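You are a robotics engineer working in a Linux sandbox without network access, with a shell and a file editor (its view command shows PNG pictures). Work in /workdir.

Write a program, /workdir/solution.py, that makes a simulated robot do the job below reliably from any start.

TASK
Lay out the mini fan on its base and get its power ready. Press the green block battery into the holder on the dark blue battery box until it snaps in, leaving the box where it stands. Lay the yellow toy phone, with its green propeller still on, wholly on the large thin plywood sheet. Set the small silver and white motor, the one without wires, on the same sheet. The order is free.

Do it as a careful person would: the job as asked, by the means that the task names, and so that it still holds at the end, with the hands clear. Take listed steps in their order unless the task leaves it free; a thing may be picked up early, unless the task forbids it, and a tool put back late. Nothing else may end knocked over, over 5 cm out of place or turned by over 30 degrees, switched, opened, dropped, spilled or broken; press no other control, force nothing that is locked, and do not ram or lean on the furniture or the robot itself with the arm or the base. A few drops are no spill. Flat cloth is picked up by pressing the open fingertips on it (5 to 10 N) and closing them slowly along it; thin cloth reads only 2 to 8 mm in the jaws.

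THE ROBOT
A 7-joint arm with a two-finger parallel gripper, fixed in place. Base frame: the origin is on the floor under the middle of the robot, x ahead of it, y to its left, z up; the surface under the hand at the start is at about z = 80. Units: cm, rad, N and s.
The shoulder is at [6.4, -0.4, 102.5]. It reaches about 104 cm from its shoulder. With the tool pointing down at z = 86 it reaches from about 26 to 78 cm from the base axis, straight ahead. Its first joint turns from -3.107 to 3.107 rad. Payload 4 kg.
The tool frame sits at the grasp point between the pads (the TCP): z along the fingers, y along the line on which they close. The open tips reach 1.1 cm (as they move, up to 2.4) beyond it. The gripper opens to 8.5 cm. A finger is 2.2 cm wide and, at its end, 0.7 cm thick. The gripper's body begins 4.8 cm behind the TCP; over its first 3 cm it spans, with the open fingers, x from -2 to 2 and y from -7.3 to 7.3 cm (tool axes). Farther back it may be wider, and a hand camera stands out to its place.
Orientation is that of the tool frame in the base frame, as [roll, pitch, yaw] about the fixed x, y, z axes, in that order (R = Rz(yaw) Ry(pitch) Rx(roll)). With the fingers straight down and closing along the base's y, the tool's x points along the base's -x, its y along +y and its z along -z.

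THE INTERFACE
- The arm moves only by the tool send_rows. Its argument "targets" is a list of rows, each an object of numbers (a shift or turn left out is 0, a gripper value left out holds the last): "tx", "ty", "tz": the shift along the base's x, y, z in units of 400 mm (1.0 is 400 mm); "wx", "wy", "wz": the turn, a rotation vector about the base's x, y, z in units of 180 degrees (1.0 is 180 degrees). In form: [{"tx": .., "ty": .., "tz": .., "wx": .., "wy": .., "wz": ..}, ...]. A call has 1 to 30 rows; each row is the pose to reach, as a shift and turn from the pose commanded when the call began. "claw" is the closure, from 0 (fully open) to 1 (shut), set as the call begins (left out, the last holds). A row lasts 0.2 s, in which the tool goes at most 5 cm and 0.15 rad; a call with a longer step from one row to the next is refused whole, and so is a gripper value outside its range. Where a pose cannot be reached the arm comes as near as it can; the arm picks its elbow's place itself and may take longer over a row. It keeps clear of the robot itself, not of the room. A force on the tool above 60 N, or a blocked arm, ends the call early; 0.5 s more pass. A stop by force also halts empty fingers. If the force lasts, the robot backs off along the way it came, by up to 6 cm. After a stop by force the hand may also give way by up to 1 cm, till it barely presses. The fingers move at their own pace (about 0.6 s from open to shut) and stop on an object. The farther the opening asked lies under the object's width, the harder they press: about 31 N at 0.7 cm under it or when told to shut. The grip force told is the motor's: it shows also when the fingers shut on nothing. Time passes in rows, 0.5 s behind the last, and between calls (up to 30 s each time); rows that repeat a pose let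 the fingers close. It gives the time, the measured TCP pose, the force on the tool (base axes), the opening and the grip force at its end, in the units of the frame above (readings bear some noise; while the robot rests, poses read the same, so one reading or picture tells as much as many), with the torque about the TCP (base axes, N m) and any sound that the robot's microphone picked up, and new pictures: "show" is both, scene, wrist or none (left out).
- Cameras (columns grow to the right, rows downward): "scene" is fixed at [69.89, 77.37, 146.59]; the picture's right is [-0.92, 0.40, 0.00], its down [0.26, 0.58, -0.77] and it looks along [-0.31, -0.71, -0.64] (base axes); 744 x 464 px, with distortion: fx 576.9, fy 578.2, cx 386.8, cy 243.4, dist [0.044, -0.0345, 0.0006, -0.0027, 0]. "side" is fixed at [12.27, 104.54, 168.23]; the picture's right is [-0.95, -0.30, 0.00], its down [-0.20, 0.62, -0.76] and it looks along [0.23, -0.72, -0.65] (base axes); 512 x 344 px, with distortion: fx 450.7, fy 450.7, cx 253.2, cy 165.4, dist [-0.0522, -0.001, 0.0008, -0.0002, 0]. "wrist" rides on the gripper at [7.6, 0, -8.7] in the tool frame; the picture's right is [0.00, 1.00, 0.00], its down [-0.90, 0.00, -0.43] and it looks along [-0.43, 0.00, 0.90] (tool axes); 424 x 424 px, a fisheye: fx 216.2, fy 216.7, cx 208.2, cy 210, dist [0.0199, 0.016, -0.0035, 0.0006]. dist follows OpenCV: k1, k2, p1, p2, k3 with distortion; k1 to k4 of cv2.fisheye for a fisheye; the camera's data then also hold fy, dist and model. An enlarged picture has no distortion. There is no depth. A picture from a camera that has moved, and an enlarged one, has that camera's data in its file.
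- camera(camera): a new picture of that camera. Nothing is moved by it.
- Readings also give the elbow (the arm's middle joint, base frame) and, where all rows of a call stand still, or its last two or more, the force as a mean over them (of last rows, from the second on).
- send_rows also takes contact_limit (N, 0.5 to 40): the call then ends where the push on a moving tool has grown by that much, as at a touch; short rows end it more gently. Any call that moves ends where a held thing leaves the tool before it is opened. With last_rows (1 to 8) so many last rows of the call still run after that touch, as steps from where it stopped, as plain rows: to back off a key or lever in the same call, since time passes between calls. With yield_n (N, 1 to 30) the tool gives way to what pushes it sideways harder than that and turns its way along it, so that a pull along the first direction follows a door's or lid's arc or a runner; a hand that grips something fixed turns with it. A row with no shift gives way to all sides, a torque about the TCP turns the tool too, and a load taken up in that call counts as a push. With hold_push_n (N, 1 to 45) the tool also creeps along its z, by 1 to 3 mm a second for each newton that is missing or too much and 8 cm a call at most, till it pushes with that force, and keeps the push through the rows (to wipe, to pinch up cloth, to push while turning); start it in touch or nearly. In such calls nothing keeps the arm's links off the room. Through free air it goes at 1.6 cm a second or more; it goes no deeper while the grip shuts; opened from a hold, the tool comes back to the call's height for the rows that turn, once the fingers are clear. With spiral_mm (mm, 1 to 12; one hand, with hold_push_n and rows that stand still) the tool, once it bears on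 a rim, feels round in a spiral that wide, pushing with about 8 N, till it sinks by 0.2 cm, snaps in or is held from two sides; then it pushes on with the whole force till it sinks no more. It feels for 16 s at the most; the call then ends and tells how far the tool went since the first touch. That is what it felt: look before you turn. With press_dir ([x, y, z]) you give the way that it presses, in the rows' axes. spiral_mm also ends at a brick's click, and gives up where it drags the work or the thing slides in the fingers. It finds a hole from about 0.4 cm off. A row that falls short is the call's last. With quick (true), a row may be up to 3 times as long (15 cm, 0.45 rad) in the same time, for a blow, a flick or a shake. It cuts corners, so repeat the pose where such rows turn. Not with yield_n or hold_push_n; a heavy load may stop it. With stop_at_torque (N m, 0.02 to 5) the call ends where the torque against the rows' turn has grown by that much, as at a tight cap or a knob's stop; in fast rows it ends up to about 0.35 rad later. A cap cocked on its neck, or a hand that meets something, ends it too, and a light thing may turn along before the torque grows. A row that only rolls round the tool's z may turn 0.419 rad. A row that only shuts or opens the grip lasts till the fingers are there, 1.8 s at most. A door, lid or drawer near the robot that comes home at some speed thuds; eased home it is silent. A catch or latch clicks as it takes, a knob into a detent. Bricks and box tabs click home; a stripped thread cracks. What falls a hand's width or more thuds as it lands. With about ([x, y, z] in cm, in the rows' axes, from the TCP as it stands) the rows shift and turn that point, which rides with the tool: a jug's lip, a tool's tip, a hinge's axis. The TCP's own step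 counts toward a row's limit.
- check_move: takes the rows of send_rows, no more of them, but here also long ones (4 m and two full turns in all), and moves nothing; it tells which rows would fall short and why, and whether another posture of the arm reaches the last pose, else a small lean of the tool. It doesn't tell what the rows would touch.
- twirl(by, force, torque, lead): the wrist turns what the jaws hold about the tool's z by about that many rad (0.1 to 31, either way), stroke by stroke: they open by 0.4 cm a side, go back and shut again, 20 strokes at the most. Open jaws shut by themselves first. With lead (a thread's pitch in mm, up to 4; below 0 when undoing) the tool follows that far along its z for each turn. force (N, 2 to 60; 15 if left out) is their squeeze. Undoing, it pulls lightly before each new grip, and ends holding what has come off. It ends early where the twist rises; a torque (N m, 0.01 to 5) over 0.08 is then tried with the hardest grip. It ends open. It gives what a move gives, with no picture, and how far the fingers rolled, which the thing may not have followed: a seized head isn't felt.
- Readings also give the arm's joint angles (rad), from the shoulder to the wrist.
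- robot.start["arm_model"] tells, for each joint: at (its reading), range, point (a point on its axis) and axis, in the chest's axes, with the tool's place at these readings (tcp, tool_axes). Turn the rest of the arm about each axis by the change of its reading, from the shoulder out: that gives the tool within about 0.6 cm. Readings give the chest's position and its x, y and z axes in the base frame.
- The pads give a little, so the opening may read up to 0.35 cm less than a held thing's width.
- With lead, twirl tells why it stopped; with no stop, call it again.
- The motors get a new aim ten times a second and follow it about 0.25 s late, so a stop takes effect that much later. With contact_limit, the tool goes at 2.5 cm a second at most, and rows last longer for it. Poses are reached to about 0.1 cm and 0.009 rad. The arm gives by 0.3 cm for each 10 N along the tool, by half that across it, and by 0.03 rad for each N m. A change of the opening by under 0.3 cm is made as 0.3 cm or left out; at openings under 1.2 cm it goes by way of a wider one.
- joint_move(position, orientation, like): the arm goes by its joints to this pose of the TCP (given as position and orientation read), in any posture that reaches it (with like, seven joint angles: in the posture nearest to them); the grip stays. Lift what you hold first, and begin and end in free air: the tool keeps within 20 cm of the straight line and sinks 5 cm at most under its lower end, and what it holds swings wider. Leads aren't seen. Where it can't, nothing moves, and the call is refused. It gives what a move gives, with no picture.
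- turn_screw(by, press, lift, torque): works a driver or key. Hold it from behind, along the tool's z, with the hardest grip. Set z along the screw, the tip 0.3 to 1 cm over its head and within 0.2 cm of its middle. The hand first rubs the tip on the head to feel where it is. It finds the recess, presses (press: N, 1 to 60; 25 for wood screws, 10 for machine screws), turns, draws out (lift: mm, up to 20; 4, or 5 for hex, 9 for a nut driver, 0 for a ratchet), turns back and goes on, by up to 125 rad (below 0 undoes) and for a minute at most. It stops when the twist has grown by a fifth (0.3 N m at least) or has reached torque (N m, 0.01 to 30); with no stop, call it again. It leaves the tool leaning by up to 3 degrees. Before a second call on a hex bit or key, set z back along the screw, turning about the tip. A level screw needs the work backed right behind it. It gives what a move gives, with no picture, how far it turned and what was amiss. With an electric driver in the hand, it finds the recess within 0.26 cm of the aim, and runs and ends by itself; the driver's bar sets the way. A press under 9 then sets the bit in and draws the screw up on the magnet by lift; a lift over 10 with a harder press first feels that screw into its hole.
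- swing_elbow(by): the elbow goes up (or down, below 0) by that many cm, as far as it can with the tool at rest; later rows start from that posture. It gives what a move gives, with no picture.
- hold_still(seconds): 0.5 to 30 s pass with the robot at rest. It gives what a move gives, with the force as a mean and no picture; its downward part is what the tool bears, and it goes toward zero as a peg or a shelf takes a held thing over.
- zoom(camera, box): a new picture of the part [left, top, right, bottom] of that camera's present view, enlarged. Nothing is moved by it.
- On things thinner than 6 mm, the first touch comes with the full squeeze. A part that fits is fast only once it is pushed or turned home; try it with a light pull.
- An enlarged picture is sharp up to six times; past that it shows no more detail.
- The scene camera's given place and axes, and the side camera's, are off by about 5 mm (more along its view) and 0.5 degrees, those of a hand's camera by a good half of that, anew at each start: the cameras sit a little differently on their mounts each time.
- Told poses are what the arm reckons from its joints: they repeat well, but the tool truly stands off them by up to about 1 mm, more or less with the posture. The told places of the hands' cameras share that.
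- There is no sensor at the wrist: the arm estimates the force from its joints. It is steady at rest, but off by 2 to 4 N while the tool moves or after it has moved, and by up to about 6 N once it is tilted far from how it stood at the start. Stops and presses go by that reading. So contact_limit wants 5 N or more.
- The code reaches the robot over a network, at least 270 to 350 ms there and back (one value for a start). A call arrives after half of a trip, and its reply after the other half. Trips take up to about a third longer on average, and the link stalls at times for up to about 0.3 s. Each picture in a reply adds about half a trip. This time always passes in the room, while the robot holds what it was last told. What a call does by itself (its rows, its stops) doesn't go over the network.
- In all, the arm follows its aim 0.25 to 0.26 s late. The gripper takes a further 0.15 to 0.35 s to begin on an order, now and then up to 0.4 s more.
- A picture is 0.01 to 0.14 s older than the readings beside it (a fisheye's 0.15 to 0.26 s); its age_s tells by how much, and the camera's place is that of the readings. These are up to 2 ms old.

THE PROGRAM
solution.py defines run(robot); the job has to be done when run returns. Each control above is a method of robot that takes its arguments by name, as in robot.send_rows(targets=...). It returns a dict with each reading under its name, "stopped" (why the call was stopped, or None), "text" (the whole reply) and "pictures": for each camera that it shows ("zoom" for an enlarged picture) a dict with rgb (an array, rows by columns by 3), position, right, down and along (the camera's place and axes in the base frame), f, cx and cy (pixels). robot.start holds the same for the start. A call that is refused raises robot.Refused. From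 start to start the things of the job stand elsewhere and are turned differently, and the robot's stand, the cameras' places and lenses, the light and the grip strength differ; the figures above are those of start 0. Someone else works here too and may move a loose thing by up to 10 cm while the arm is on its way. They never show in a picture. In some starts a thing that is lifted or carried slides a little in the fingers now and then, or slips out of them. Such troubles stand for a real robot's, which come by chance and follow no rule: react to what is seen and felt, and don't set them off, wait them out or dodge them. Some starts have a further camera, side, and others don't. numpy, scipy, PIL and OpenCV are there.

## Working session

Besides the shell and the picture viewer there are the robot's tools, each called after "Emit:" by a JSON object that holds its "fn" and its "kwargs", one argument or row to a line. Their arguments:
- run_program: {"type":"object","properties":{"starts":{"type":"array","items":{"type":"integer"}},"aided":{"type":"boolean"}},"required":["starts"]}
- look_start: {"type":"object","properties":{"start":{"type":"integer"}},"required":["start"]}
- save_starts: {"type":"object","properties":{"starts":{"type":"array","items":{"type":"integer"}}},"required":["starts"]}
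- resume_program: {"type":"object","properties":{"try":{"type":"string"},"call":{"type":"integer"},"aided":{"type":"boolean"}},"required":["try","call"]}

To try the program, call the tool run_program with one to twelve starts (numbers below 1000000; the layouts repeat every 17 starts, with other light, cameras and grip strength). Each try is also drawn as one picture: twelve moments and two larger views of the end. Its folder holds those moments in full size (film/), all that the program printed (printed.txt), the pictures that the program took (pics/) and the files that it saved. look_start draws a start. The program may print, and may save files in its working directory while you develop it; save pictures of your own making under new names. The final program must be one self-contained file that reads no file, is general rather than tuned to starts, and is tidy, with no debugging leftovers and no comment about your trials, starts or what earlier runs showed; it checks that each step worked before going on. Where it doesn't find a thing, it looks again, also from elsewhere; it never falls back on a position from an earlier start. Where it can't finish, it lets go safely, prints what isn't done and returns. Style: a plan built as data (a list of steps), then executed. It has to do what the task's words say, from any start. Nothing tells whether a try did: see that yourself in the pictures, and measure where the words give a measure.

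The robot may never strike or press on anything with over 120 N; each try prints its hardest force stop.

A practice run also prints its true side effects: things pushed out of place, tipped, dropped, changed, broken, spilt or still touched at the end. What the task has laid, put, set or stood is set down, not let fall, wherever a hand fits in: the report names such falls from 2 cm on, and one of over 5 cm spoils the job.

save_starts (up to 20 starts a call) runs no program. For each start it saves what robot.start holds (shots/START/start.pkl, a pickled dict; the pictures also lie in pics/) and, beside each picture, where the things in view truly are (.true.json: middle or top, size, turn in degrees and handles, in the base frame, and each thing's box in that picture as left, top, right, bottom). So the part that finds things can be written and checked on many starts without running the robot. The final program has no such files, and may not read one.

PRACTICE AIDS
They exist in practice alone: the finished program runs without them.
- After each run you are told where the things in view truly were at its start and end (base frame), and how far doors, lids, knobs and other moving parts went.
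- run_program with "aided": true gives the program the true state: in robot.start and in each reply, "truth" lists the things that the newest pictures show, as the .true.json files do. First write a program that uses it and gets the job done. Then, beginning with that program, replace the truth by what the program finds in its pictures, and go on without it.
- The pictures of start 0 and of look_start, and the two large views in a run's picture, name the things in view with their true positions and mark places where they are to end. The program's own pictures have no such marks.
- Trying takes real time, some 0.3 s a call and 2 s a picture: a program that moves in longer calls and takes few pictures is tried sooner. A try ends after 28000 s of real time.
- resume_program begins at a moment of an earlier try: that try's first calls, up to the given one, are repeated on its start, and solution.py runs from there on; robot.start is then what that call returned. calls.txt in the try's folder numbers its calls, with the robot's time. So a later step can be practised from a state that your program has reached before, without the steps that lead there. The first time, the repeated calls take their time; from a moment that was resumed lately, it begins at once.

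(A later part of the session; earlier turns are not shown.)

Emit:
{"fn": "run_program", "kwargs": {
  "starts": [2102,2104,2105,2107,2108,2109,2103,2101]
}}

```text
start 2102: the program ran to its end; ended at 186 s after 92 calls; force stops 0; side effects: none; picture: runs/022_start2102/film.png
truly, at the start (base frame, cm): battery box middle [70.0, 0.1, 81.3], turned 10.0 degrees; toy phone bottle middle [61.8, 29.7, 81.0], turned 87.0 degrees; plywood sheet middle [45.2, 49.1, 80.3], turned -42.0 degrees; spare motor middle [47.0, 20.8, 80.8], turned -90.0 degrees; rechargeable block battery middle [49.0, 8.0, 82.4], turned -90.0 degrees; ringed propeller middle [61.9, 21.6, 81.6], turned -90.0 degrees; stalked bottle cap middle [62.1, 23.6, 81.0], turned 89.0 degrees; wired motor middle [62.5, 7.7, 80.8], turned 90.0 degrees; white motor lead middle [61.4, 4.7, 80.9]; blue motor lead middle [63.3, 4.4, 80.9]; notched wooden stick middle [69.8, 29.9, 80.9], turned -90.0 degrees; battery box switch middle [70.2, -1.2, 83.0], slid to -0.0 (shut 0.0, open 0.8)
truly, at the end (base frame, cm): battery box middle [70.0, -0.1, 81.3], turned 10.0 degrees; toy phone bottle middle [61.8, 29.7, 81.0], turned 87.0 degrees; plywood sheet middle [45.2, 49.1, 80.3], turned -42.0 degrees; spare motor middle [47.0, 20.8, 80.8], turned -90.0 degrees; ringed propeller middle [61.9, 21.6, 81.6], turned -90.0 degrees; stalked bottle cap middle [62.1, 23.6, 81.0], turned 89.0 degrees; notched wooden stick middle [69.8, 29.9, 80.9], turned -90.0 degrees; wired motor middle [62.5, 7.8, 80.8], turned 89.0 degrees; blue motor lead middle [63.3, 4.5, 80.9]; bottle top middle [92.2, 29.3, 113.5], turned -90.0 degrees; rechargeable block battery middle [69.9, 1.1, 83.8],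 turned 10.0 degrees; ringed propeller middle [92.7, 27.3, 105.4], turned -90.0 degrees; push-on toy wheel middle [92.2, 14.6, 105.5], turned -90.0 degrees; battery box switch middle [70.3, -1.3, 83.0], slid to -0.0 (shut 0.0, open 0.8); small push-on pulley middle [91.9, 8.1, 105.5], turned -90.0 degrees; steel axle middle [95.7, 16.8, 113.0], turned -92.0 degrees
truly, parts that move: battery box switch slides from 0 (shut) to 8 (open) mm: -0 at the start, -0.1 to -0 on the way, -0 at the end; black push-in terminal turns from 0 (shut) to 90 (open) degrees: -0 at the start, -0 to -0 on the way, 0 at the end; red push-in terminal turns from 0 (shut) to 90 (open) degrees: 0 at the start, 0 to 0 on the way, 0 at the end; wired motor shaft turns from 0 (shut) to 360 (open) degrees: 11.9 at the start, 11.9 to 11.9 on the way, 11.9 at the end; bottom third parts cabinet drawer slides from 0 (shut) to 125 (open) mm: 0 at the start, 0 to 0 on the way, 0 at the end; middle second parts cabinet drawer slides from 0 (shut) to 125 (open) mm: 0 at the start, 0 to 0 on the way, 0 at the end; bottom second parts cabinet drawer slides from 0 (shut) to 125 (open) mm: 0 at the start, 0 to 0 on the way, 0 at the end
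Setback in 'press the battery into the holder until it snaps in': the block battery slipped out of the fingers

start 2104: the program ran to its end; ended at 215 s after 100 calls; force stops 0; side effects: none; picture: runs/022_start2104/film.png
truly, at the start (base frame, cm): battery box middle [70.0, 7.7, 81.3], turned 178.0 degrees; toy phone bottle middle [56.8, 29.7, 81.0], turned 87.0 degrees; plywood sheet middle [34.5, 56.6, 80.3], turned -68.0 degrees; spare motor middle [42.0, 20.8, 80.8], turned -90.0 degrees; rechargeable block battery middle [44.0, 8.0, 82.4], turned -90.0 degrees; wired motor middle [57.5, 7.7, 80.8], turned 90.0 degrees; ringed propeller middle [56.9, 21.7, 81.6], turned -90.0 degrees; stalked bottle cap middle [57.1, 23.6, 81.0], turned 89.0 degrees; sawn pine block middle [60.0, -8.5, 81.0], turned 5.0 degrees; wood offcut middle [53.0, -14.0, 80.5], turned -75.0 degrees; red push-in terminal middle [69.2, 10.9, 80.9], turned to 0.0 degrees (shut 0.0, open 90.0); black push-in terminal middle [71.0, 10.8, 80.9], turned to -0.0 degrees (shut 0.0, open 90.0); push-on toy wheel middle [87.1, 14.7, 105.5], turned -90.0 degrees; aa battery middle [88.7, 5.8, 113.6], turned 0.0 degrees; aa battery middle [88.7, 3.3, 113.6], turned 0.0 degrees; notched wooden stick middle [64.8, 29.9, 80.9], turned -90.0 degrees
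truly, at the end (base frame, cm): battery box middle [70.3, 7.8, 81.3], turned 179.0 degrees; toy phone bottle middle [56.8, 29.7, 81.0], turned 87.0 degrees; plywood sheet middle [34.5, 56.6, 80.3], turned -68.0 degrees; spare motor middle [42.0, 20.8, 80.8], turned -90.0 degrees; ringed propeller middle [56.9, 21.7, 81.6], turned -90.0 degrees; stalked bottle cap middle [57.1, 23.6, 81.0], turned 89.0 degrees; notched wooden stick middle [64.8, 29.9, 80.9], turned -90.0 degrees; bottle top middle [87.1, 25.4, 113.5], turned -90.0 degrees; bottle top middle [87.1, 29.4, 113.5], turned -90.0 degrees; wired motor middle [57.5, 7.7, 80.8], turned 90.0 degrees; ringed propeller middle [87.6, 27.4, 105.4], turned -90.0 degrees; push-on toy wheel middle [87.1, 18.7, 105.5], turned -90.0 degrees; push-on toy wheel middle [87.1, 14.7, 105.5], turned -90.0 degrees; rechargeable block battery middle [70.2, 6.6, 83.8], turned 178.0 degrees; red push-in terminal middle [69.4, 10.9, 80.9], turned to 0.0 degrees (shut 0.0, open 90.0); black push-in terminal middle [71.2, 10.9, 80.9], turned to 0.0 degrees (shut 0.0, open 90.0)
truly, parts that move: red push-in terminal turns from 0 (shut) to 90 (open) degrees: 0 at the start, 0 to 0 on the way, 0 at the end; black push-in terminal turns from 0 (shut) to 90 (open) degrees: -0 at the start, -0 to -0 on the way, 0 at the end; battery box switch slides from 0 (shut) to 8 (open) mm: -0 at the start, -0 to -0 on the way, 0 at the end; wired motor shaft turns from 0 (shut) to 360 (open) degrees: 0 at the start, 0 to 0 on the way, 0 at the end; pinwheel pin turns from 0 (shut) to 360 (open) degrees: 0 at the start, 0 to 0 on the way, 0 at the end
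Setback in 'press the battery into the holder until it snaps in': the block battery slipped out of the fingers
Setback in 'press the battery into the holder until it snaps in': stopped in row 3: the held thing left the tool; the commanded pose is now the measured one

start 2105: the program ran to its end; ended at 173 s after 85 calls; force stops 0; side effects: none; picture: runs/022_start2105/film.png
truly, at the start (base frame, cm): battery box middle [66.1, 0.1, 81.3], turned -177.0 degrees; toy phone bottle middle [56.8, 24.7, 81.0], turned 87.0 degrees; plywood sheet middle [32.2, 30.2, 80.3], turned -33.0 degrees; spare motor middle [42.0, 15.8, 80.8], turned -90.0 degrees; rechargeable block battery middle [44.0, 3.0, 82.4], turned -90.0 degrees; wired motor middle [57.5, 2.7, 80.8], turned 90.0 degrees; battery box switch middle [66.1, 1.4, 83.0], slid to -0.0 (shut 0.0, open 0.8); ringed propeller middle [56.9, 16.6, 81.6], turned -90.0 degrees; red push-in terminal middle [65.1, 3.2, 80.9], turned to -0.0 degrees (shut 0.0, open 90.0); sawn pine block middle [60.0, -13.5, 81.0], turned 5.0 degrees; wood offcut middle [53.0, -19.0, 80.5], turned -75.0 degrees; black push-in terminal middle [66.9, 3.3, 80.9], turned to 0.0 degrees (shut 0.0, open 90.0); stalked bottle cap middle [57.1, 18.6, 81.0], turned 89.0 degrees; small push-on pulley middle [86.9, 3.1, 105.5], turned -90.0 degrees; medium push-on pulley middle [87.1, -1.1, 105.5], turned -90.0 degrees; wood offcut middle [51.5, -28.0, 80.5], turned -35.0 degrees
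truly, at the end (base frame, cm): battery box middle [66.1, 0.1, 81.3], turned -177.0 degrees; toy phone bottle middle [56.8, 24.7, 81.0], turned 87.0 degrees; plywood sheet middle [32.2, 30.2, 80.3], turned -33.0 degrees; spare motor middle [42.0, 15.8, 80.8], turned -90.0 degrees; stalked bottle cap middle [57.1, 18.6, 81.0], turned 89.0 degrees; ringed propeller middle [56.9, 16.6, 81.6], turned -90.0 degrees; notched wooden stick middle [64.8, 24.9, 80.9], turned -90.0 degrees; bottle top middle [87.2, 24.3, 113.5], turned -90.0 degrees; bottle top middle [87.2, 20.3, 113.5], turned -90.0 degrees; ringed propeller middle [87.7, 22.3, 105.4], turned -90.0 degrees; push-on toy wheel middle [87.2, 13.6, 105.5], turned -90.0 degrees; wired motor middle [57.5, 2.7, 80.8], turned 90.0 degrees; push-on toy wheel middle [87.2, 9.6, 105.5], turned -90.0 degrees; bottle top middle [91.2, 24.3, 113.5], turned -90.0 degrees; bottle top middle [91.2, 20.3, 113.5], turned -90.0 degrees; middle second parts cabinet drawer middle [91.5, 22.3, 114.7], slid to 0.0 (shut 0.0, open 12.5)
truly, parts that move: battery box switch slides from 0 (shut) to 8 (open) mm: -0 at the start, -0 to -0 on the way, -0 at the end; red push-in terminal turns from 0 (shut) to 90 (open) degrees: -0 at the start, -0 to -0 on the way, 0 at the end; black push-in terminal turns from 0 (shut) to 90 (open) degrees: 0 at the start, 0 to 0 on the way, 0 at the end; wired motor shaft turns from 0 (shut) to 360 (open) degrees: 0 at the start, 0 to 0 on the way, 0 at the end; pinwheel pin turns from 0 (shut) to 360 (open) degrees: 0 at the start, 0 to 0 on the way, 0 at the end; middle second parts cabinet drawer slides from 0 (shut) to 125 (open) mm: 0 at the start, 0 to 0 on the way, 0 at the end
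Setback in 'press the battery into the holder until it snaps in': the block battery slipped out of the fingers

start 2107: the program ran to its end; ended at 125 s after 61 calls; force stops 0; side effects: none; picture: runs/022_start2107/film.png
truly, at the start (base frame, cm): battery box middle [62.9, 1.3, 81.3], turned 55.0 degrees; toy phone bottle middle [51.8, 24.7, 81.0], turned 87.0 degrees; plywood sheet middle [22.9, 41.5, 80.3], turned -90.0 degrees; spare motor middle [37.0, 15.8, 80.8], turned -90.0 degrees; stalked bottle cap middle [52.1, 18.6, 81.0], turned 89.0 degrees; ringed propeller middle [51.9, 16.6, 81.6], turned -90.0 degrees; notched wooden stick middle [59.8, 24.9, 80.9], turned -90.0 degrees; rechargeable block battery middle [39.0, 3.0, 82.4], turned -90.0 degrees; bottle top middle [82.2, 24.3, 113.5], turned -90.0 degrees; wired motor middle [52.5, 2.7, 80.8], turned 90.0 degrees; bottle top middle [82.2, 20.3, 113.5], turned -90.0 degrees; ringed propeller middle [82.7, 22.3, 105.4], turned -90.0 degrees; push-on toy wheel middle [82.2, 13.6, 105.5], turned -90.0 degrees; blue motor lead middle [53.3, -0.6, 80.9]; push-on toy wheel middle [82.2, 9.6, 105.5], turned -90.0 degrees; battery box switch middle [64.0, 0.6, 83.0], slid to -0.0 (shut 0.0, open 0.8)
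truly, at the end (base frame, cm): battery box middle [62.9, 1.4, 81.3], turned 54.0 degrees; toy phone bottle middle [51.8, 24.7, 81.0], turned 87.0 degrees; plywood sheet middle [22.9, 41.5, 80.3], turned -90.0 degrees; spare motor middle [37.0, 15.8, 80.8], turned -90.0 degrees; bottle top middle [82.2, 24.3, 113.5], turned -90.0 degrees; bottle top middle [82.2, 20.3, 113.5], turned -90.0 degrees; ringed propeller middle [82.7, 22.3, 105.4], turned -90.0 degrees; stalked bottle cap middle [52.1, 18.6, 81.0], turned 89.0 degrees; ringed propeller middle [51.9, 16.6, 81.6], turned -90.0 degrees; notched wooden stick middle [59.8, 24.9, 80.9], turned -90.0 degrees; push-on toy wheel middle [82.2, 13.6, 105.5], turned -90.0 degrees; push-on toy wheel middle [82.2, 9.6, 105.5], turned -90.0 degrees; bottle top middle [86.2, 20.3, 113.5], turned -90.0 degrees; middle second parts cabinet drawer middle [86.5, 22.3, 114.7], slid to 0.0 (shut 0.0, open 12.5); bottom second parts cabinet drawer middle [86.5, 22.3, 107.0], slid to 0.0 (shut 0.0, open 12.5); lolly stick middle [86.7, 30.0, 113.0], turned 0.0 degrees
truly, parts that move: battery box switch slides from 0 (shut) to 8 (open) mm: -0 at the start, -0 to -0 on the way, -0 at the end; black push-in terminal turns from 0 (shut) to 90 (open) degrees: 0 at the start, 0 to 0 on the way, 0 at the end; middle right parts cabinet drawer slides from 0 (shut) to 125 (open) mm: 0 at the start, 0 to 0 on the way, 0 at the end; middle second parts cabinet drawer slides from 0 (shut) to 125 (open) mm: 0 at the start, 0 to 0 on the way, 0 at the end; bottom second parts cabinet drawer slides from 0 (shut) to 125 (open) mm: 0 at the start, 0 to 0 on the way, 0 at the end; red push-in terminal turns from 0 (shut) to 90 (open) degrees: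 -0 at the start, -0 to -0 on the way, 0 at the end; white spare motor shaft turns from 0 (shut) to 360 (open) degrees: -0 at the start, -0 to -0 on the way, -0 at the end
Setback in 'press the battery into the holder until it snaps in': stopped in row 2: the held thing left the tool; the commanded pose is now the measured one

start 2108: the program ran to its end; ended at 166 s after 88 calls; force stops 0; side effects: none; picture: runs/022_start2108/film.png
truly, at the start (base frame, cm): battery box middle [65.3, 6.8, 81.3], turned -160.0 degrees; toy phone bottle middle [56.8, 29.7, 81.0], turned 87.0 degrees; plywood sheet middle [42.2, 36.3, 80.3], turned -111.0 degrees; spare motor middle [42.0, 20.8, 80.8], turned -90.0 degrees; rechargeable block battery middle [44.0, 8.0, 82.4], turned -90.0 degrees; wood offcut middle [53.0, -14.0, 80.5], turned -75.0 degrees; sawn pine block middle [60.0, -8.5, 81.0], turned 5.0 degrees; blue motor lead middle [58.3, 4.4, 80.9]; wood offcut middle [51.5, -23.0, 80.5], turned -35.0 degrees; wired motor middle [57.5, 7.7, 80.8], turned 90.0 degrees; battery box switch middle [64.9, 8.0, 83.0], slid to -0.0 (shut 0.0, open 0.8); wood offcut middle [62.5, -22.0, 80.4], turned 5.0 degrees; red push-in terminal middle [63.4, 9.4, 80.9], turned to 0.0 degrees (shut 0.0, open 90.0); black push-in terminal middle [65.1, 10.0, 80.9], turned to -0.0 degrees (shut 0.0, open 90.0); sanding block middle [56.0, -33.0, 81.5], turned -10.0 degrees; rechargeable block battery middle [72.3, -9.5, 80.8], turned -78.0 degrees
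truly, at the end (base frame, cm): battery box middle [65.4, 6.8, 81.3], turned -160.0 degrees; toy phone bottle middle [56.8, 29.7, 81.0], turned 87.0 degrees; plywood sheet middle [42.2, 36.3, 80.3], turned -111.0 degrees; spare motor middle [42.0, 20.8, 80.8], turned -90.0 degrees; ringed propeller middle [56.9, 21.7, 81.6], turned -90.0 degrees; stalked bottle cap middle [57.1, 23.6, 81.0], turned 89.0 degrees; notched wooden stick middle [64.8, 29.9, 80.9], turned -90.0 degrees; bottle top middle [87.1, 25.4, 113.5], turned -90.0 degrees; bottle top middle [87.1, 29.4, 113.5], turned -90.0 degrees; battery box switch middle [65.0, 8.0, 83.0], slid to -0.0 (shut 0.0, open 0.8); wired motor middle [57.5, 7.7, 80.8], turned 90.0 degrees; ringed propeller middle [87.6, 27.4, 105.4], turned -90.0 degrees; push-on toy wheel middle [87.1, 18.7, 105.5], turned -90.0 degrees; red push-in terminal middle [63.5, 9.4, 80.9], turned to 0.0 degrees (shut 0.0, open 90.0); rechargeable block battery middle [65.8, 5.7, 83.8], turned -160.0 degrees; black push-in terminal middle [65.2, 10.0, 80.9], turned to 0.0 degrees (shut 0.0, open 90.0)
truly, parts that move: battery box switch slides from 0 (shut) to 8 (open) mm: -0 at the start, -0 to -0 on the way, -0 at the end; red push-in terminal turns from 0 (shut) to 90 (open) degrees: 0 at the start, 0 to 0 on the way, 0 at the end; black push-in terminal turns from 0 (shut) to 90 (open) degrees: -0 at the start, -0 to -0 on the way, 0 at the end; wired motor shaft turns from 0 (shut) to 360 (open) degrees: 0 at the start, 0 to 0 on the way, 0 at the end; white spare motor shaft turns from 0 (shut) to 360 (open) degrees: -0 at the start, -0 to -0 on the way, -0 at the end
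Setback in 'press the battery into the holder until it snaps in': the block battery slipped out of the fingers

start 2109: the program ran to its end; ended at 167 s after 83 calls; force stops 0; side effects: none; picture: runs/022_start2109/film.png
truly, at the start (base frame, cm): battery box middle [69.6, 1.3, 81.3], turned 147.0 degrees; toy phone bottle middle [51.8, 29.7, 81.0], turned 87.0 degrees; plywood sheet middle [31.1, 52.1, 80.3], turned -140.0 degrees; spare motor middle [37.0, 20.8, 80.8], turned -90.0 degrees; stalked bottle cap middle [52.1, 23.6, 81.0], turned 89.0 degrees; ringed propeller middle [51.9, 21.7, 81.6], turned -90.0 degrees; rechargeable block battery middle [39.0, 8.0, 82.4], turned -90.0 degrees; notched wooden stick middle [59.8, 29.9, 80.9], turned -90.0 degrees
truly, at the end (base frame, cm): battery box middle [69.6, 1.3, 81.3], turned 147.0 degrees; toy phone bottle middle [51.8, 29.7, 81.0], turned 87.0 degrees; plywood sheet middle [31.1, 52.1, 80.3], turned -140.0 degrees; spare motor middle [37.0, 20.8, 80.8], turned -90.0 degrees; ringed propeller middle [51.9, 21.7, 81.6], turned -90.0 degrees; bottle top middle [82.1, 29.4, 113.5], turned -90.0 degrees; stalked bottle cap middle [52.1, 23.6, 81.0], turned 89.0 degrees; ringed propeller middle [82.6, 27.4, 105.4], turned -90.0 degrees; push-on toy wheel middle [82.1, 14.7, 105.5], turned -90.0 degrees; notched wooden stick middle [59.8, 29.9, 80.9], turned -90.0 degrees; bottle top middle [86.1, 29.4, 113.5], turned -90.0 degrees; steel axle middle [85.6, 16.9, 113.0], turned -92.0 degrees; middle second parts cabinet drawer middle [86.5, 27.4, 114.7], slid to 0.0 (shut 0.0, open 12.5); small push-on pulley middle [81.8, 8.2, 105.5], turned -90.0 degrees; bottom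 second parts cabinet drawer middle [86.5, 27.4, 107.0], slid to 0.0 (shut 0.0, open 12.5); steel axle middle [85.6, 14.9, 113.0], turned 92.0 degrees
truly, parts that move: battery box switch slides from 0 (shut) to 8 (open) mm: -0 at the start, -0 to -0 on the way, 0 at the end; middle right parts cabinet drawer slides from 0 (shut) to 125 (open) mm: 0 at the start, 0 to 0 on the way, 0 at the end; middle second parts cabinet drawer slides from 0 (shut) to 125 (open) mm: 0 at the start, 0 to 0 on the way, 0 at the end; bottom second parts cabinet drawer slides from 0 (shut) to 125 (open) mm: 0 at the start, 0 to 0 on the way, 0 at the end; middle third parts cabinet drawer slides from 0 (shut) to 125 (open) mm: 0 at the start, 0 to 0 on the way, 0 at the end; bottom third parts cabinet drawer slides from 0 (shut) to 125 (open) mm: 0 at the start, 0 to 0 on the way, 0 at the end; top second parts cabinet drawer slides from 0 (shut) to 125 (open) mm: 0 at the start, 0 to 0 on the way, 0 at the end; red push-in terminal turns from 0 (shut) to 90 (open) degrees: -0 at the start, -0 to -0 on the way, 0 at the end
Setback in 'press the battery into the holder until it snaps in': the block battery slipped out of the fingers

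start 2103: the program ran to its end; ended at 172 s after 85 calls; force stops 0; side effects: none; picture: runs/022_start2103/film.png
truly, at the start (base frame, cm): battery box middle [65.5, -0.2, 81.3], turned -163.0 degrees; toy phone bottle middle [56.8, 29.7, 81.0], turned 87.0 degrees; plywood sheet middle [41.3, 35.5, 80.3], turned -38.0 degrees; spare motor middle [42.0, 20.8, 80.8], turned -90.0 degrees
truly, at the end (base frame, cm): battery box middle [65.4, -0.3, 81.3], turned -164.0 degrees; toy phone bottle middle [56.8, 29.7, 81.0], turned 87.0 degrees; plywood sheet middle [41.3, 35.5, 80.3], turned -38.0 degrees; spare motor middle [42.0, 20.8, 80.8], turned -90.0 degrees; ringed propeller middle [56.9, 21.6, 81.6], turned -90.0 degrees; stalked bottle cap middle [57.1, 23.6, 81.0], turned 89.0 degrees; notched wooden stick middle [64.8, 29.9, 80.9], turned -90.0 degrees; bottle top middle [87.2, 25.3, 113.5], turned -90.0 degrees; bottle top middle [87.2, 29.3, 113.5], turned -90.0 degrees; wired motor middle [57.5, 7.7, 80.8], turned 104.0 degrees; ringed propeller middle [87.7, 27.3, 105.4], turned -90.0 degrees; push-on toy wheel middle [87.2, 18.6, 105.5], turned -90.0 degrees; push-on toy wheel middle [87.2, 14.6, 105.5], turned -90.0 degrees; blue motor lead middle [58.3, 4.4, 80.9]; small push-on pulley middle [86.9, 8.1, 105.5], turned -90.0 degrees; bottle top middle [91.2, 29.3, 113.5], turned -90.0 degrees
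truly, parts that move: battery box switch slides from 0 (shut) to 8 (open) mm: -0 at the start, -0 to -0 on the way, 0 at the end; red push-in terminal turns from 0 (shut) to 90 (open) degrees: 0 at the start, 0 to 0 on the way, 0 at the end; black push-in terminal turns from 0 (shut) to 90 (open) degrees: -0 at the start, -0 to -0 on the way, 0 at the end; middle second parts cabinet drawer slides from 0 (shut) to 125 (open) mm: 0 at the start, 0 to 0 on the way, 0 at the end; wired motor shaft turns from 0 (shut) to 360 (open) degrees: 0 at the start, 0 to 0 on the way, -0 at the end
Setback in 'press the battery into the holder until it snaps in': the block battery slipped out of the fingers

start 2101: the program ran to its end; ended at 629 s after 338 calls; force stops 0; side effects: battery tipped; picture: runs/022_start2101/film.png
truly, at the start (base frame, cm): battery box middle [84.7, -8.0, 81.3], turned -176.0 degrees; toy phone bottle middle [61.8, 24.7, 81.0], turned 87.0 degrees; plywood sheet middle [45.5, 50.5, 80.3], turned 27.0 degrees; spare motor middle [47.0, 15.8, 80.8], turned -90.0 degrees; rechargeable block battery middle [49.0, 3.0, 82.4], turned -90.0 degrees; ringed propeller middle [61.9, 16.6, 81.6], turned -90.0 degrees; stalked bottle cap middle [62.1, 18.6, 81.0], turned 89.0 degrees; wired motor middle [62.5, 2.7, 80.8], turned 90.0 degrees; white motor lead middle [61.4, -0.3, 80.9]; notched wooden stick middle [69.8, 24.9, 80.9], turned -90.0 degrees; blue motor lead middle [63.3, -0.6, 80.9]
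truly, at the end (base frame, cm): battery box middle [85.2, -8.9, 81.3], turned -178.0 degrees; toy phone bottle middle [61.8, 24.7, 81.0], turned 87.0 degrees; plywood sheet middle [45.5, 50.5, 80.3], turned 27.0 degrees; spare motor middle [47.0, 15.8, 80.8], turned -90.0 degrees; stalked bottle cap middle [62.1, 18.6, 81.0], turned 89.0 degrees; ringed propeller middle [61.9, 16.6, 81.6], turned -90.0 degrees; notched wooden stick middle [69.8, 24.9, 80.9], turned -90.0 degrees; wired motor middle [62.5, 2.7, 80.8], turned 91.0 degrees; bottle top middle [92.2, 24.3, 113.5], turned -90.0 degrees; bottle top middle [92.2, 20.3, 113.5], turned -90.0 degrees; white motor lead middle [61.5, -0.3, 80.9]; ringed propeller middle [92.7, 22.3, 105.4], turned -90.0 degrees; blue motor lead middle [63.4, -0.6, 80.9]; push-on toy wheel middle [92.2, 13.6, 105.5], turned -90.0 degrees; push-on toy wheel middle [92.2, 9.6, 105.5], turned -90.0 degrees; bottle top middle [96.2, 24.3, 113.5], turned -90.0 degrees
truly, parts that move: battery box switch slides from 0 (shut) to 8 (open) mm: -0 at the start, -0 to 0.1 on the way, 0.1 at the end; bottom right parts cabinet drawer slides from 0 (shut) to 125 (open) mm: 0 at the start, 0 to 0 on the way, 0 at the end; red push-in terminal turns from 0 (shut) to 90 (open) degrees: 0 at the start, 0 to 0 on the way, 0 at the end; black push-in terminal turns from 0 (shut) to 90 (open) degrees: 0 at the start, 0 to 0 on the way, 0 at the end; white spare motor shaft turns from 0 (shut) to 360 (open) degrees: -0 at the start, -0 to -0 on the way, -0 at the end; wired motor shaft turns from 0 (shut) to 360 (open) degrees: 0 at the start, 0 to 0 on the way, 0 at the end; glue gun trigger slides from 0 (shut) to 12 (open) mm: -0 at the start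, -0 to -0 on the way, -0 at the end
Setback in 'press the battery into the holder until it snaps in': the block battery slipped out of the fingers
Setback in 'press the battery into the holder until it snaps in': stopped in row 4: the held thing left the tool; the commanded pose is now the measured one
Setback in 'press the battery into the holder until it snaps in': stopped in row 5: the held thing left the tool; the commanded pose is now the measured one
Setback in 'press the battery into the holder until it snaps in': no grasp is within reach
Setback in 'press the battery into the holder until it snaps in': the battery box was not found
Setback in 'press the battery into the holder until it snaps in': the battery box was not found
Setback in 'press the battery into the holder until it snaps in': no grasp is within reach
Setback in 'press the battery into the holder until it snaps in': no grasp is within reach
Setback in 'press the battery into the holder until it snaps in': no grasp is within reach
Setback in 'press the battery into the holder until it snaps in': no grasp is within reach
Setback in 'press the battery into the holder until it snaps in': no grasp is within reach
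Setback in 'press the battery into the holder until it snaps in': no grasp is within reach
Setback in 'press the battery into the holder until it snaps in': no grasp is within reach
Setback in 'press the battery into the holder until it snaps in': no grasp is within reach
Setback in 'press the battery into the holder until it snaps in': no grasp is within reach
Setback in 'press the battery into the holder until it snaps in': no grasp is within reach
Setback in 'press the battery into the holder until it snaps in': no grasp is within reach
Setback in 'press the battery into the holder until it snaps in': no grasp is within reach
Setback in 'press the battery into the holder until it snaps in': no grasp is within reach
Setback in 'press the battery into the holder until it snaps in': no grasp is within reach
Setback in 'press the battery into the holder until it snaps in': no grasp is within reach
Not done: press the battery into the holder until it snaps in
```

```bash
cd /workdir && cut -c1-190 runs/022_start2101/log.txt | head -90
```

```text
[ 19  45] calib [0.034, -0.0, 0.236, 0.0, -0.002, 0.003] 79.99 back 104.0
[ 21  51] fit battery box 0.65 [84.8, -8.0, 82.6] -3.07 
[ 21  51] in holder False
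[ 23  57] fit battery 0.93 [49.1, 3.0, 82.6] upright 
[ 25  60] fit battery 0.91 [49.1, 2.9, 82.6] upright 
[ 27  62] fit battery 0.9 [49.1, 3.0, 82.6] upright 
[ 30  69]   felt 0.05 z 85.02 F [-2.0, 0.0, -1.0] 
[ 31  71] PICKED block battery [49.08, 3.71, 85.04] head 1.58 lean -0.52 w 1.71 F 37.2
[ 32  71] held 0.99 [0.02, -0.0, 0.01]  dz 82.39
[ 32  71] goal [84.15, -9.22, 86.41] head -3.07 lean -0.52
[ 33  73] WAY block battery rows 14 bow 0.0 over 0.05 -> 0.05 mid [67.1, -3.8, 89.8] cpu 0.04
[ 35  76] DROP at 0.3
[ 36  78] !! Setback in 'press the battery into the holder until it snaps in': the block battery slipped out of the fingers
[ 41  87] fit battery box 0.66 [84.8, -8.0, 82.6] -3.06 
[ 41  87] in holder False
[ 43  91] fit battery 0.78 [60.0, 2.3, 81.8] LYING 
[ 45  94] fit battery 0.8 [60.1, 2.3, 81.8] LYING 
[ 51 109]   felt -0.08 z 83.77 F [-0.0, 0.0, 0.0] 
[ 52 110] PICKED block battery [60.77, 2.76, 83.87] head -2.65 lean 0.5 w 2.61 F 37.5
[ 52 110] goal [41.65, -1.86, 83.76] head -1.49 lean -0.89
[ 53 112] WAY block battery rows 19 bow 2.9 over 0.04 -> 0.0 mid [51.4, -2.6, 86.8] cpu 0.05
[ 56 122]   felt 0.86 z 83.72 F [3.0, 1.0, 2.0] stop
[ 61 133] fit battery box 0.68 [84.8, -8.0, 82.6] -3.07 
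[ 61 133] in holder False
[ 63 138] fit battery 0.92 [41.8, -2.6, 80.8] LYING 
[ 65 140] fit battery 0.95 [41.7, -2.5, 80.8] LYING 
[ 71 156]   felt 0.01 z 82.85 F [1.0, 1.0, 2.0] 
[ 72 158] PICKED block battery [41.86, -4.37, 82.87] head 1.67 lean 0.6 w 2.61 F 37.6
[ 72 158] goal [42.27, 1.87, 84.44] head 1.18 lean -0.97
[ 73 160] WAY block battery rows 15 bow 0.0 over 0.0 -> 0.0 mid [42.1, -1.0, 87.4] cpu 0.05
[ 76 169]   felt 0.92 z 84.46 F [-1.0, -0.0, -0.0] stop
[ 81 180] fit battery box 0.65 [84.8, -8.0, 82.6] -3.06 
[ 81 180] in holder False
[ 83 184] fit battery 0.92 [41.6, -0.1, 82.6] upright 
[ 85 190] fit battery 0.95 [41.5, -0.1, 82.6] upright 
[ 87 192] fit battery 0.96 [41.5, -0.1, 82.6] upright 
[ 90 198]   felt -0.01 z 84.91 F [1.0, 1.0, 1.0] 
[ 91 200] PICKED block battery [42.4, -0.41, 84.91] head 2.74 lean 0.65 w 1.71 F 37.1
[ 92 200] held 0.98 [-0.01, 0.02, 0.01]  dz 82.39
[ 92 200] goal [83.97, -9.23, 86.28] head 0.08 lean 0.65
[ 93 202] WAY block battery rows 20 bow 13.8 over 0.13 -> 0.08 mid [69.7, 8.3, 89.7] cpu 0.05
[ 94 203]    rows 20 [50.26, 4.42, 89.64] F [1.0, -0.0, 0.0] w 0.0  stopped in row 4: the held thing left the tool; the commanded pose is now the measured one
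[ 94 203] !! Setback in 'press the battery into the holder until it snaps in': stopped in row 4: the held thing left the tool; the commanded pose is now the measured one
[ 98 211] fit battery box 0.65 [84.8, -8.0, 82.6] -3.06 
[ 98 211] in holder False
[100 215] fit battery 0.95 [45.7, 4.4, 80.8] LYING 
[102 217] fit battery 0.91 [45.7, 4.4, 80.8] LYING 
[108 232]   felt -0.0 z 82.84 F [-0.0, 0.0, -0.0] 
[109 234] PICKED block battery [46.61, 6.0, 82.87] head -2.08 lean 0.6 w 2.61 F 37.2
[109 234] goal [42.28, -1.87, 84.4] head -1.18 lean -0.97
[110 236] WAY block battery rows 18 bow 0.0 over 0.01 -> 0.01 mid [44.2, 1.6, 87.4] cpu 0.05
[113 245]   felt 0.91 z 84.41 F [3.0, 2.0, 2.0] stop
[118 255] fit battery box 0.68 [84.8, -8.0, 82.6] -3.07 
[118 255] in holder False
[120 260] fit battery 0.91 [41.5, -0.0, 82.6] upright 
[122 266] fit battery 0.93 [41.5, -0.0, 82.6] upright 
[124 268] fit battery 0.96 [41.6, -0.0, 82.6] upright 
[127 275]   felt -0.04 z 84.88 F [0.0, -0.0, -1.0] 
[128 277] PICKED block battery [42.42, 0.38, 84.95] head -2.76 lean 0.64 w 1.71 F 38.0
[129 277] held 0.98 [-0.05, 0.02, 0.04]  dz 82.39
[129 277] goal [83.9, -9.26, 86.32] head 0.08 lean 0.64
[130 279] WAY block battery rows 25 bow 13.7 over 0.13 -> 0.08 mid [68.6, 8.9, 89.8] cpu 0.07
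[132 286]    rows 5 [87.4, -8.92, 89.75] F [2.0, 0.0, -0.0] w 0.0  stopped in row 5: the held thing left the tool; the commanded pose is now the measured one
[132 286] !! Setback in 'press the battery into the holder until it snaps in': stopped in row 5: the held thing left the tool; the commanded pose is now the measured one
[136 291] fit battery box 0.31 [86.3, -6.6, 82.6] -0.09 
[136 291]   seat fit 0.08 [-0.46, -1.98, 0.01]
[136 291]   seat fit 0.12 [-1.3, -2.04, 0.01]
[136 291] in holder False
[138 293] fit battery 0.0 [88.4, -8.8, 82.0] upright 
[138 293] fit battery 0.84 [87.2, -7.7, 83.4] LYING 
[140 296] fit battery 0.0 [87.2, -7.7, 82.0] upright 
[140 296] fit battery 0.85 [87.2, -7.7, 83.4] LYING 
[140 296] !! Setback in 'press the battery into the holder until it snaps in': no grasp is within reach
[144 301] fit battery box 0.3 [87.2, -8.3, 82.6] 3.0 
[147 304] fit battery box 0.3 [87.2, -10.4, 82.6] 2.84 
[157 327] fit battery box 0.29 [85.3, -9.0, 82.6] -3.11 
[159 333] fit battery box 0.04 [26.1, 17.5, 82.6] -2.27 
[171 360] fit battery box 0.26 [81.6, -8.7, 82.6] 3.01 
[174 368] fit battery box 0.0 [23.1, 57.4, 82.6] -0.09 
[176 374] fit battery box 0.09 [24.3, -18.0, 82.6] -2.97 
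[176 374] !! Setback in 'press the battery into the holder until it snaps in': the battery box was not found
[180 383] fit battery box 0.28 [87.9, -9.4, 82.6] -3.13 
[183 387] fit battery box 0.3 [86.6, -10.4, 82.6] 2.85 
[193 410] fit battery box 0.28 [85.3, -9.0, 82.6] -3.11 
[195 416] fit battery box 0.03 [26.3, 17.6, 82.6] -2.26 
[207 445] fit battery box 0.27 [86.5, -11.5, 82.6] 2.85 
[210 453] fit battery box 0.0 [23.0, 57.9, 82.6] -0.09 
[212 459] fit battery box 0.09 [24.5, -17.8, 82.6] -2.95 
[212 459] !! Setback in 'press the battery into the holder until it snaps in': the battery box was not found
[216 469] fit battery box 0.27 [87.2, -7.9, 82.6] 2.96 
```

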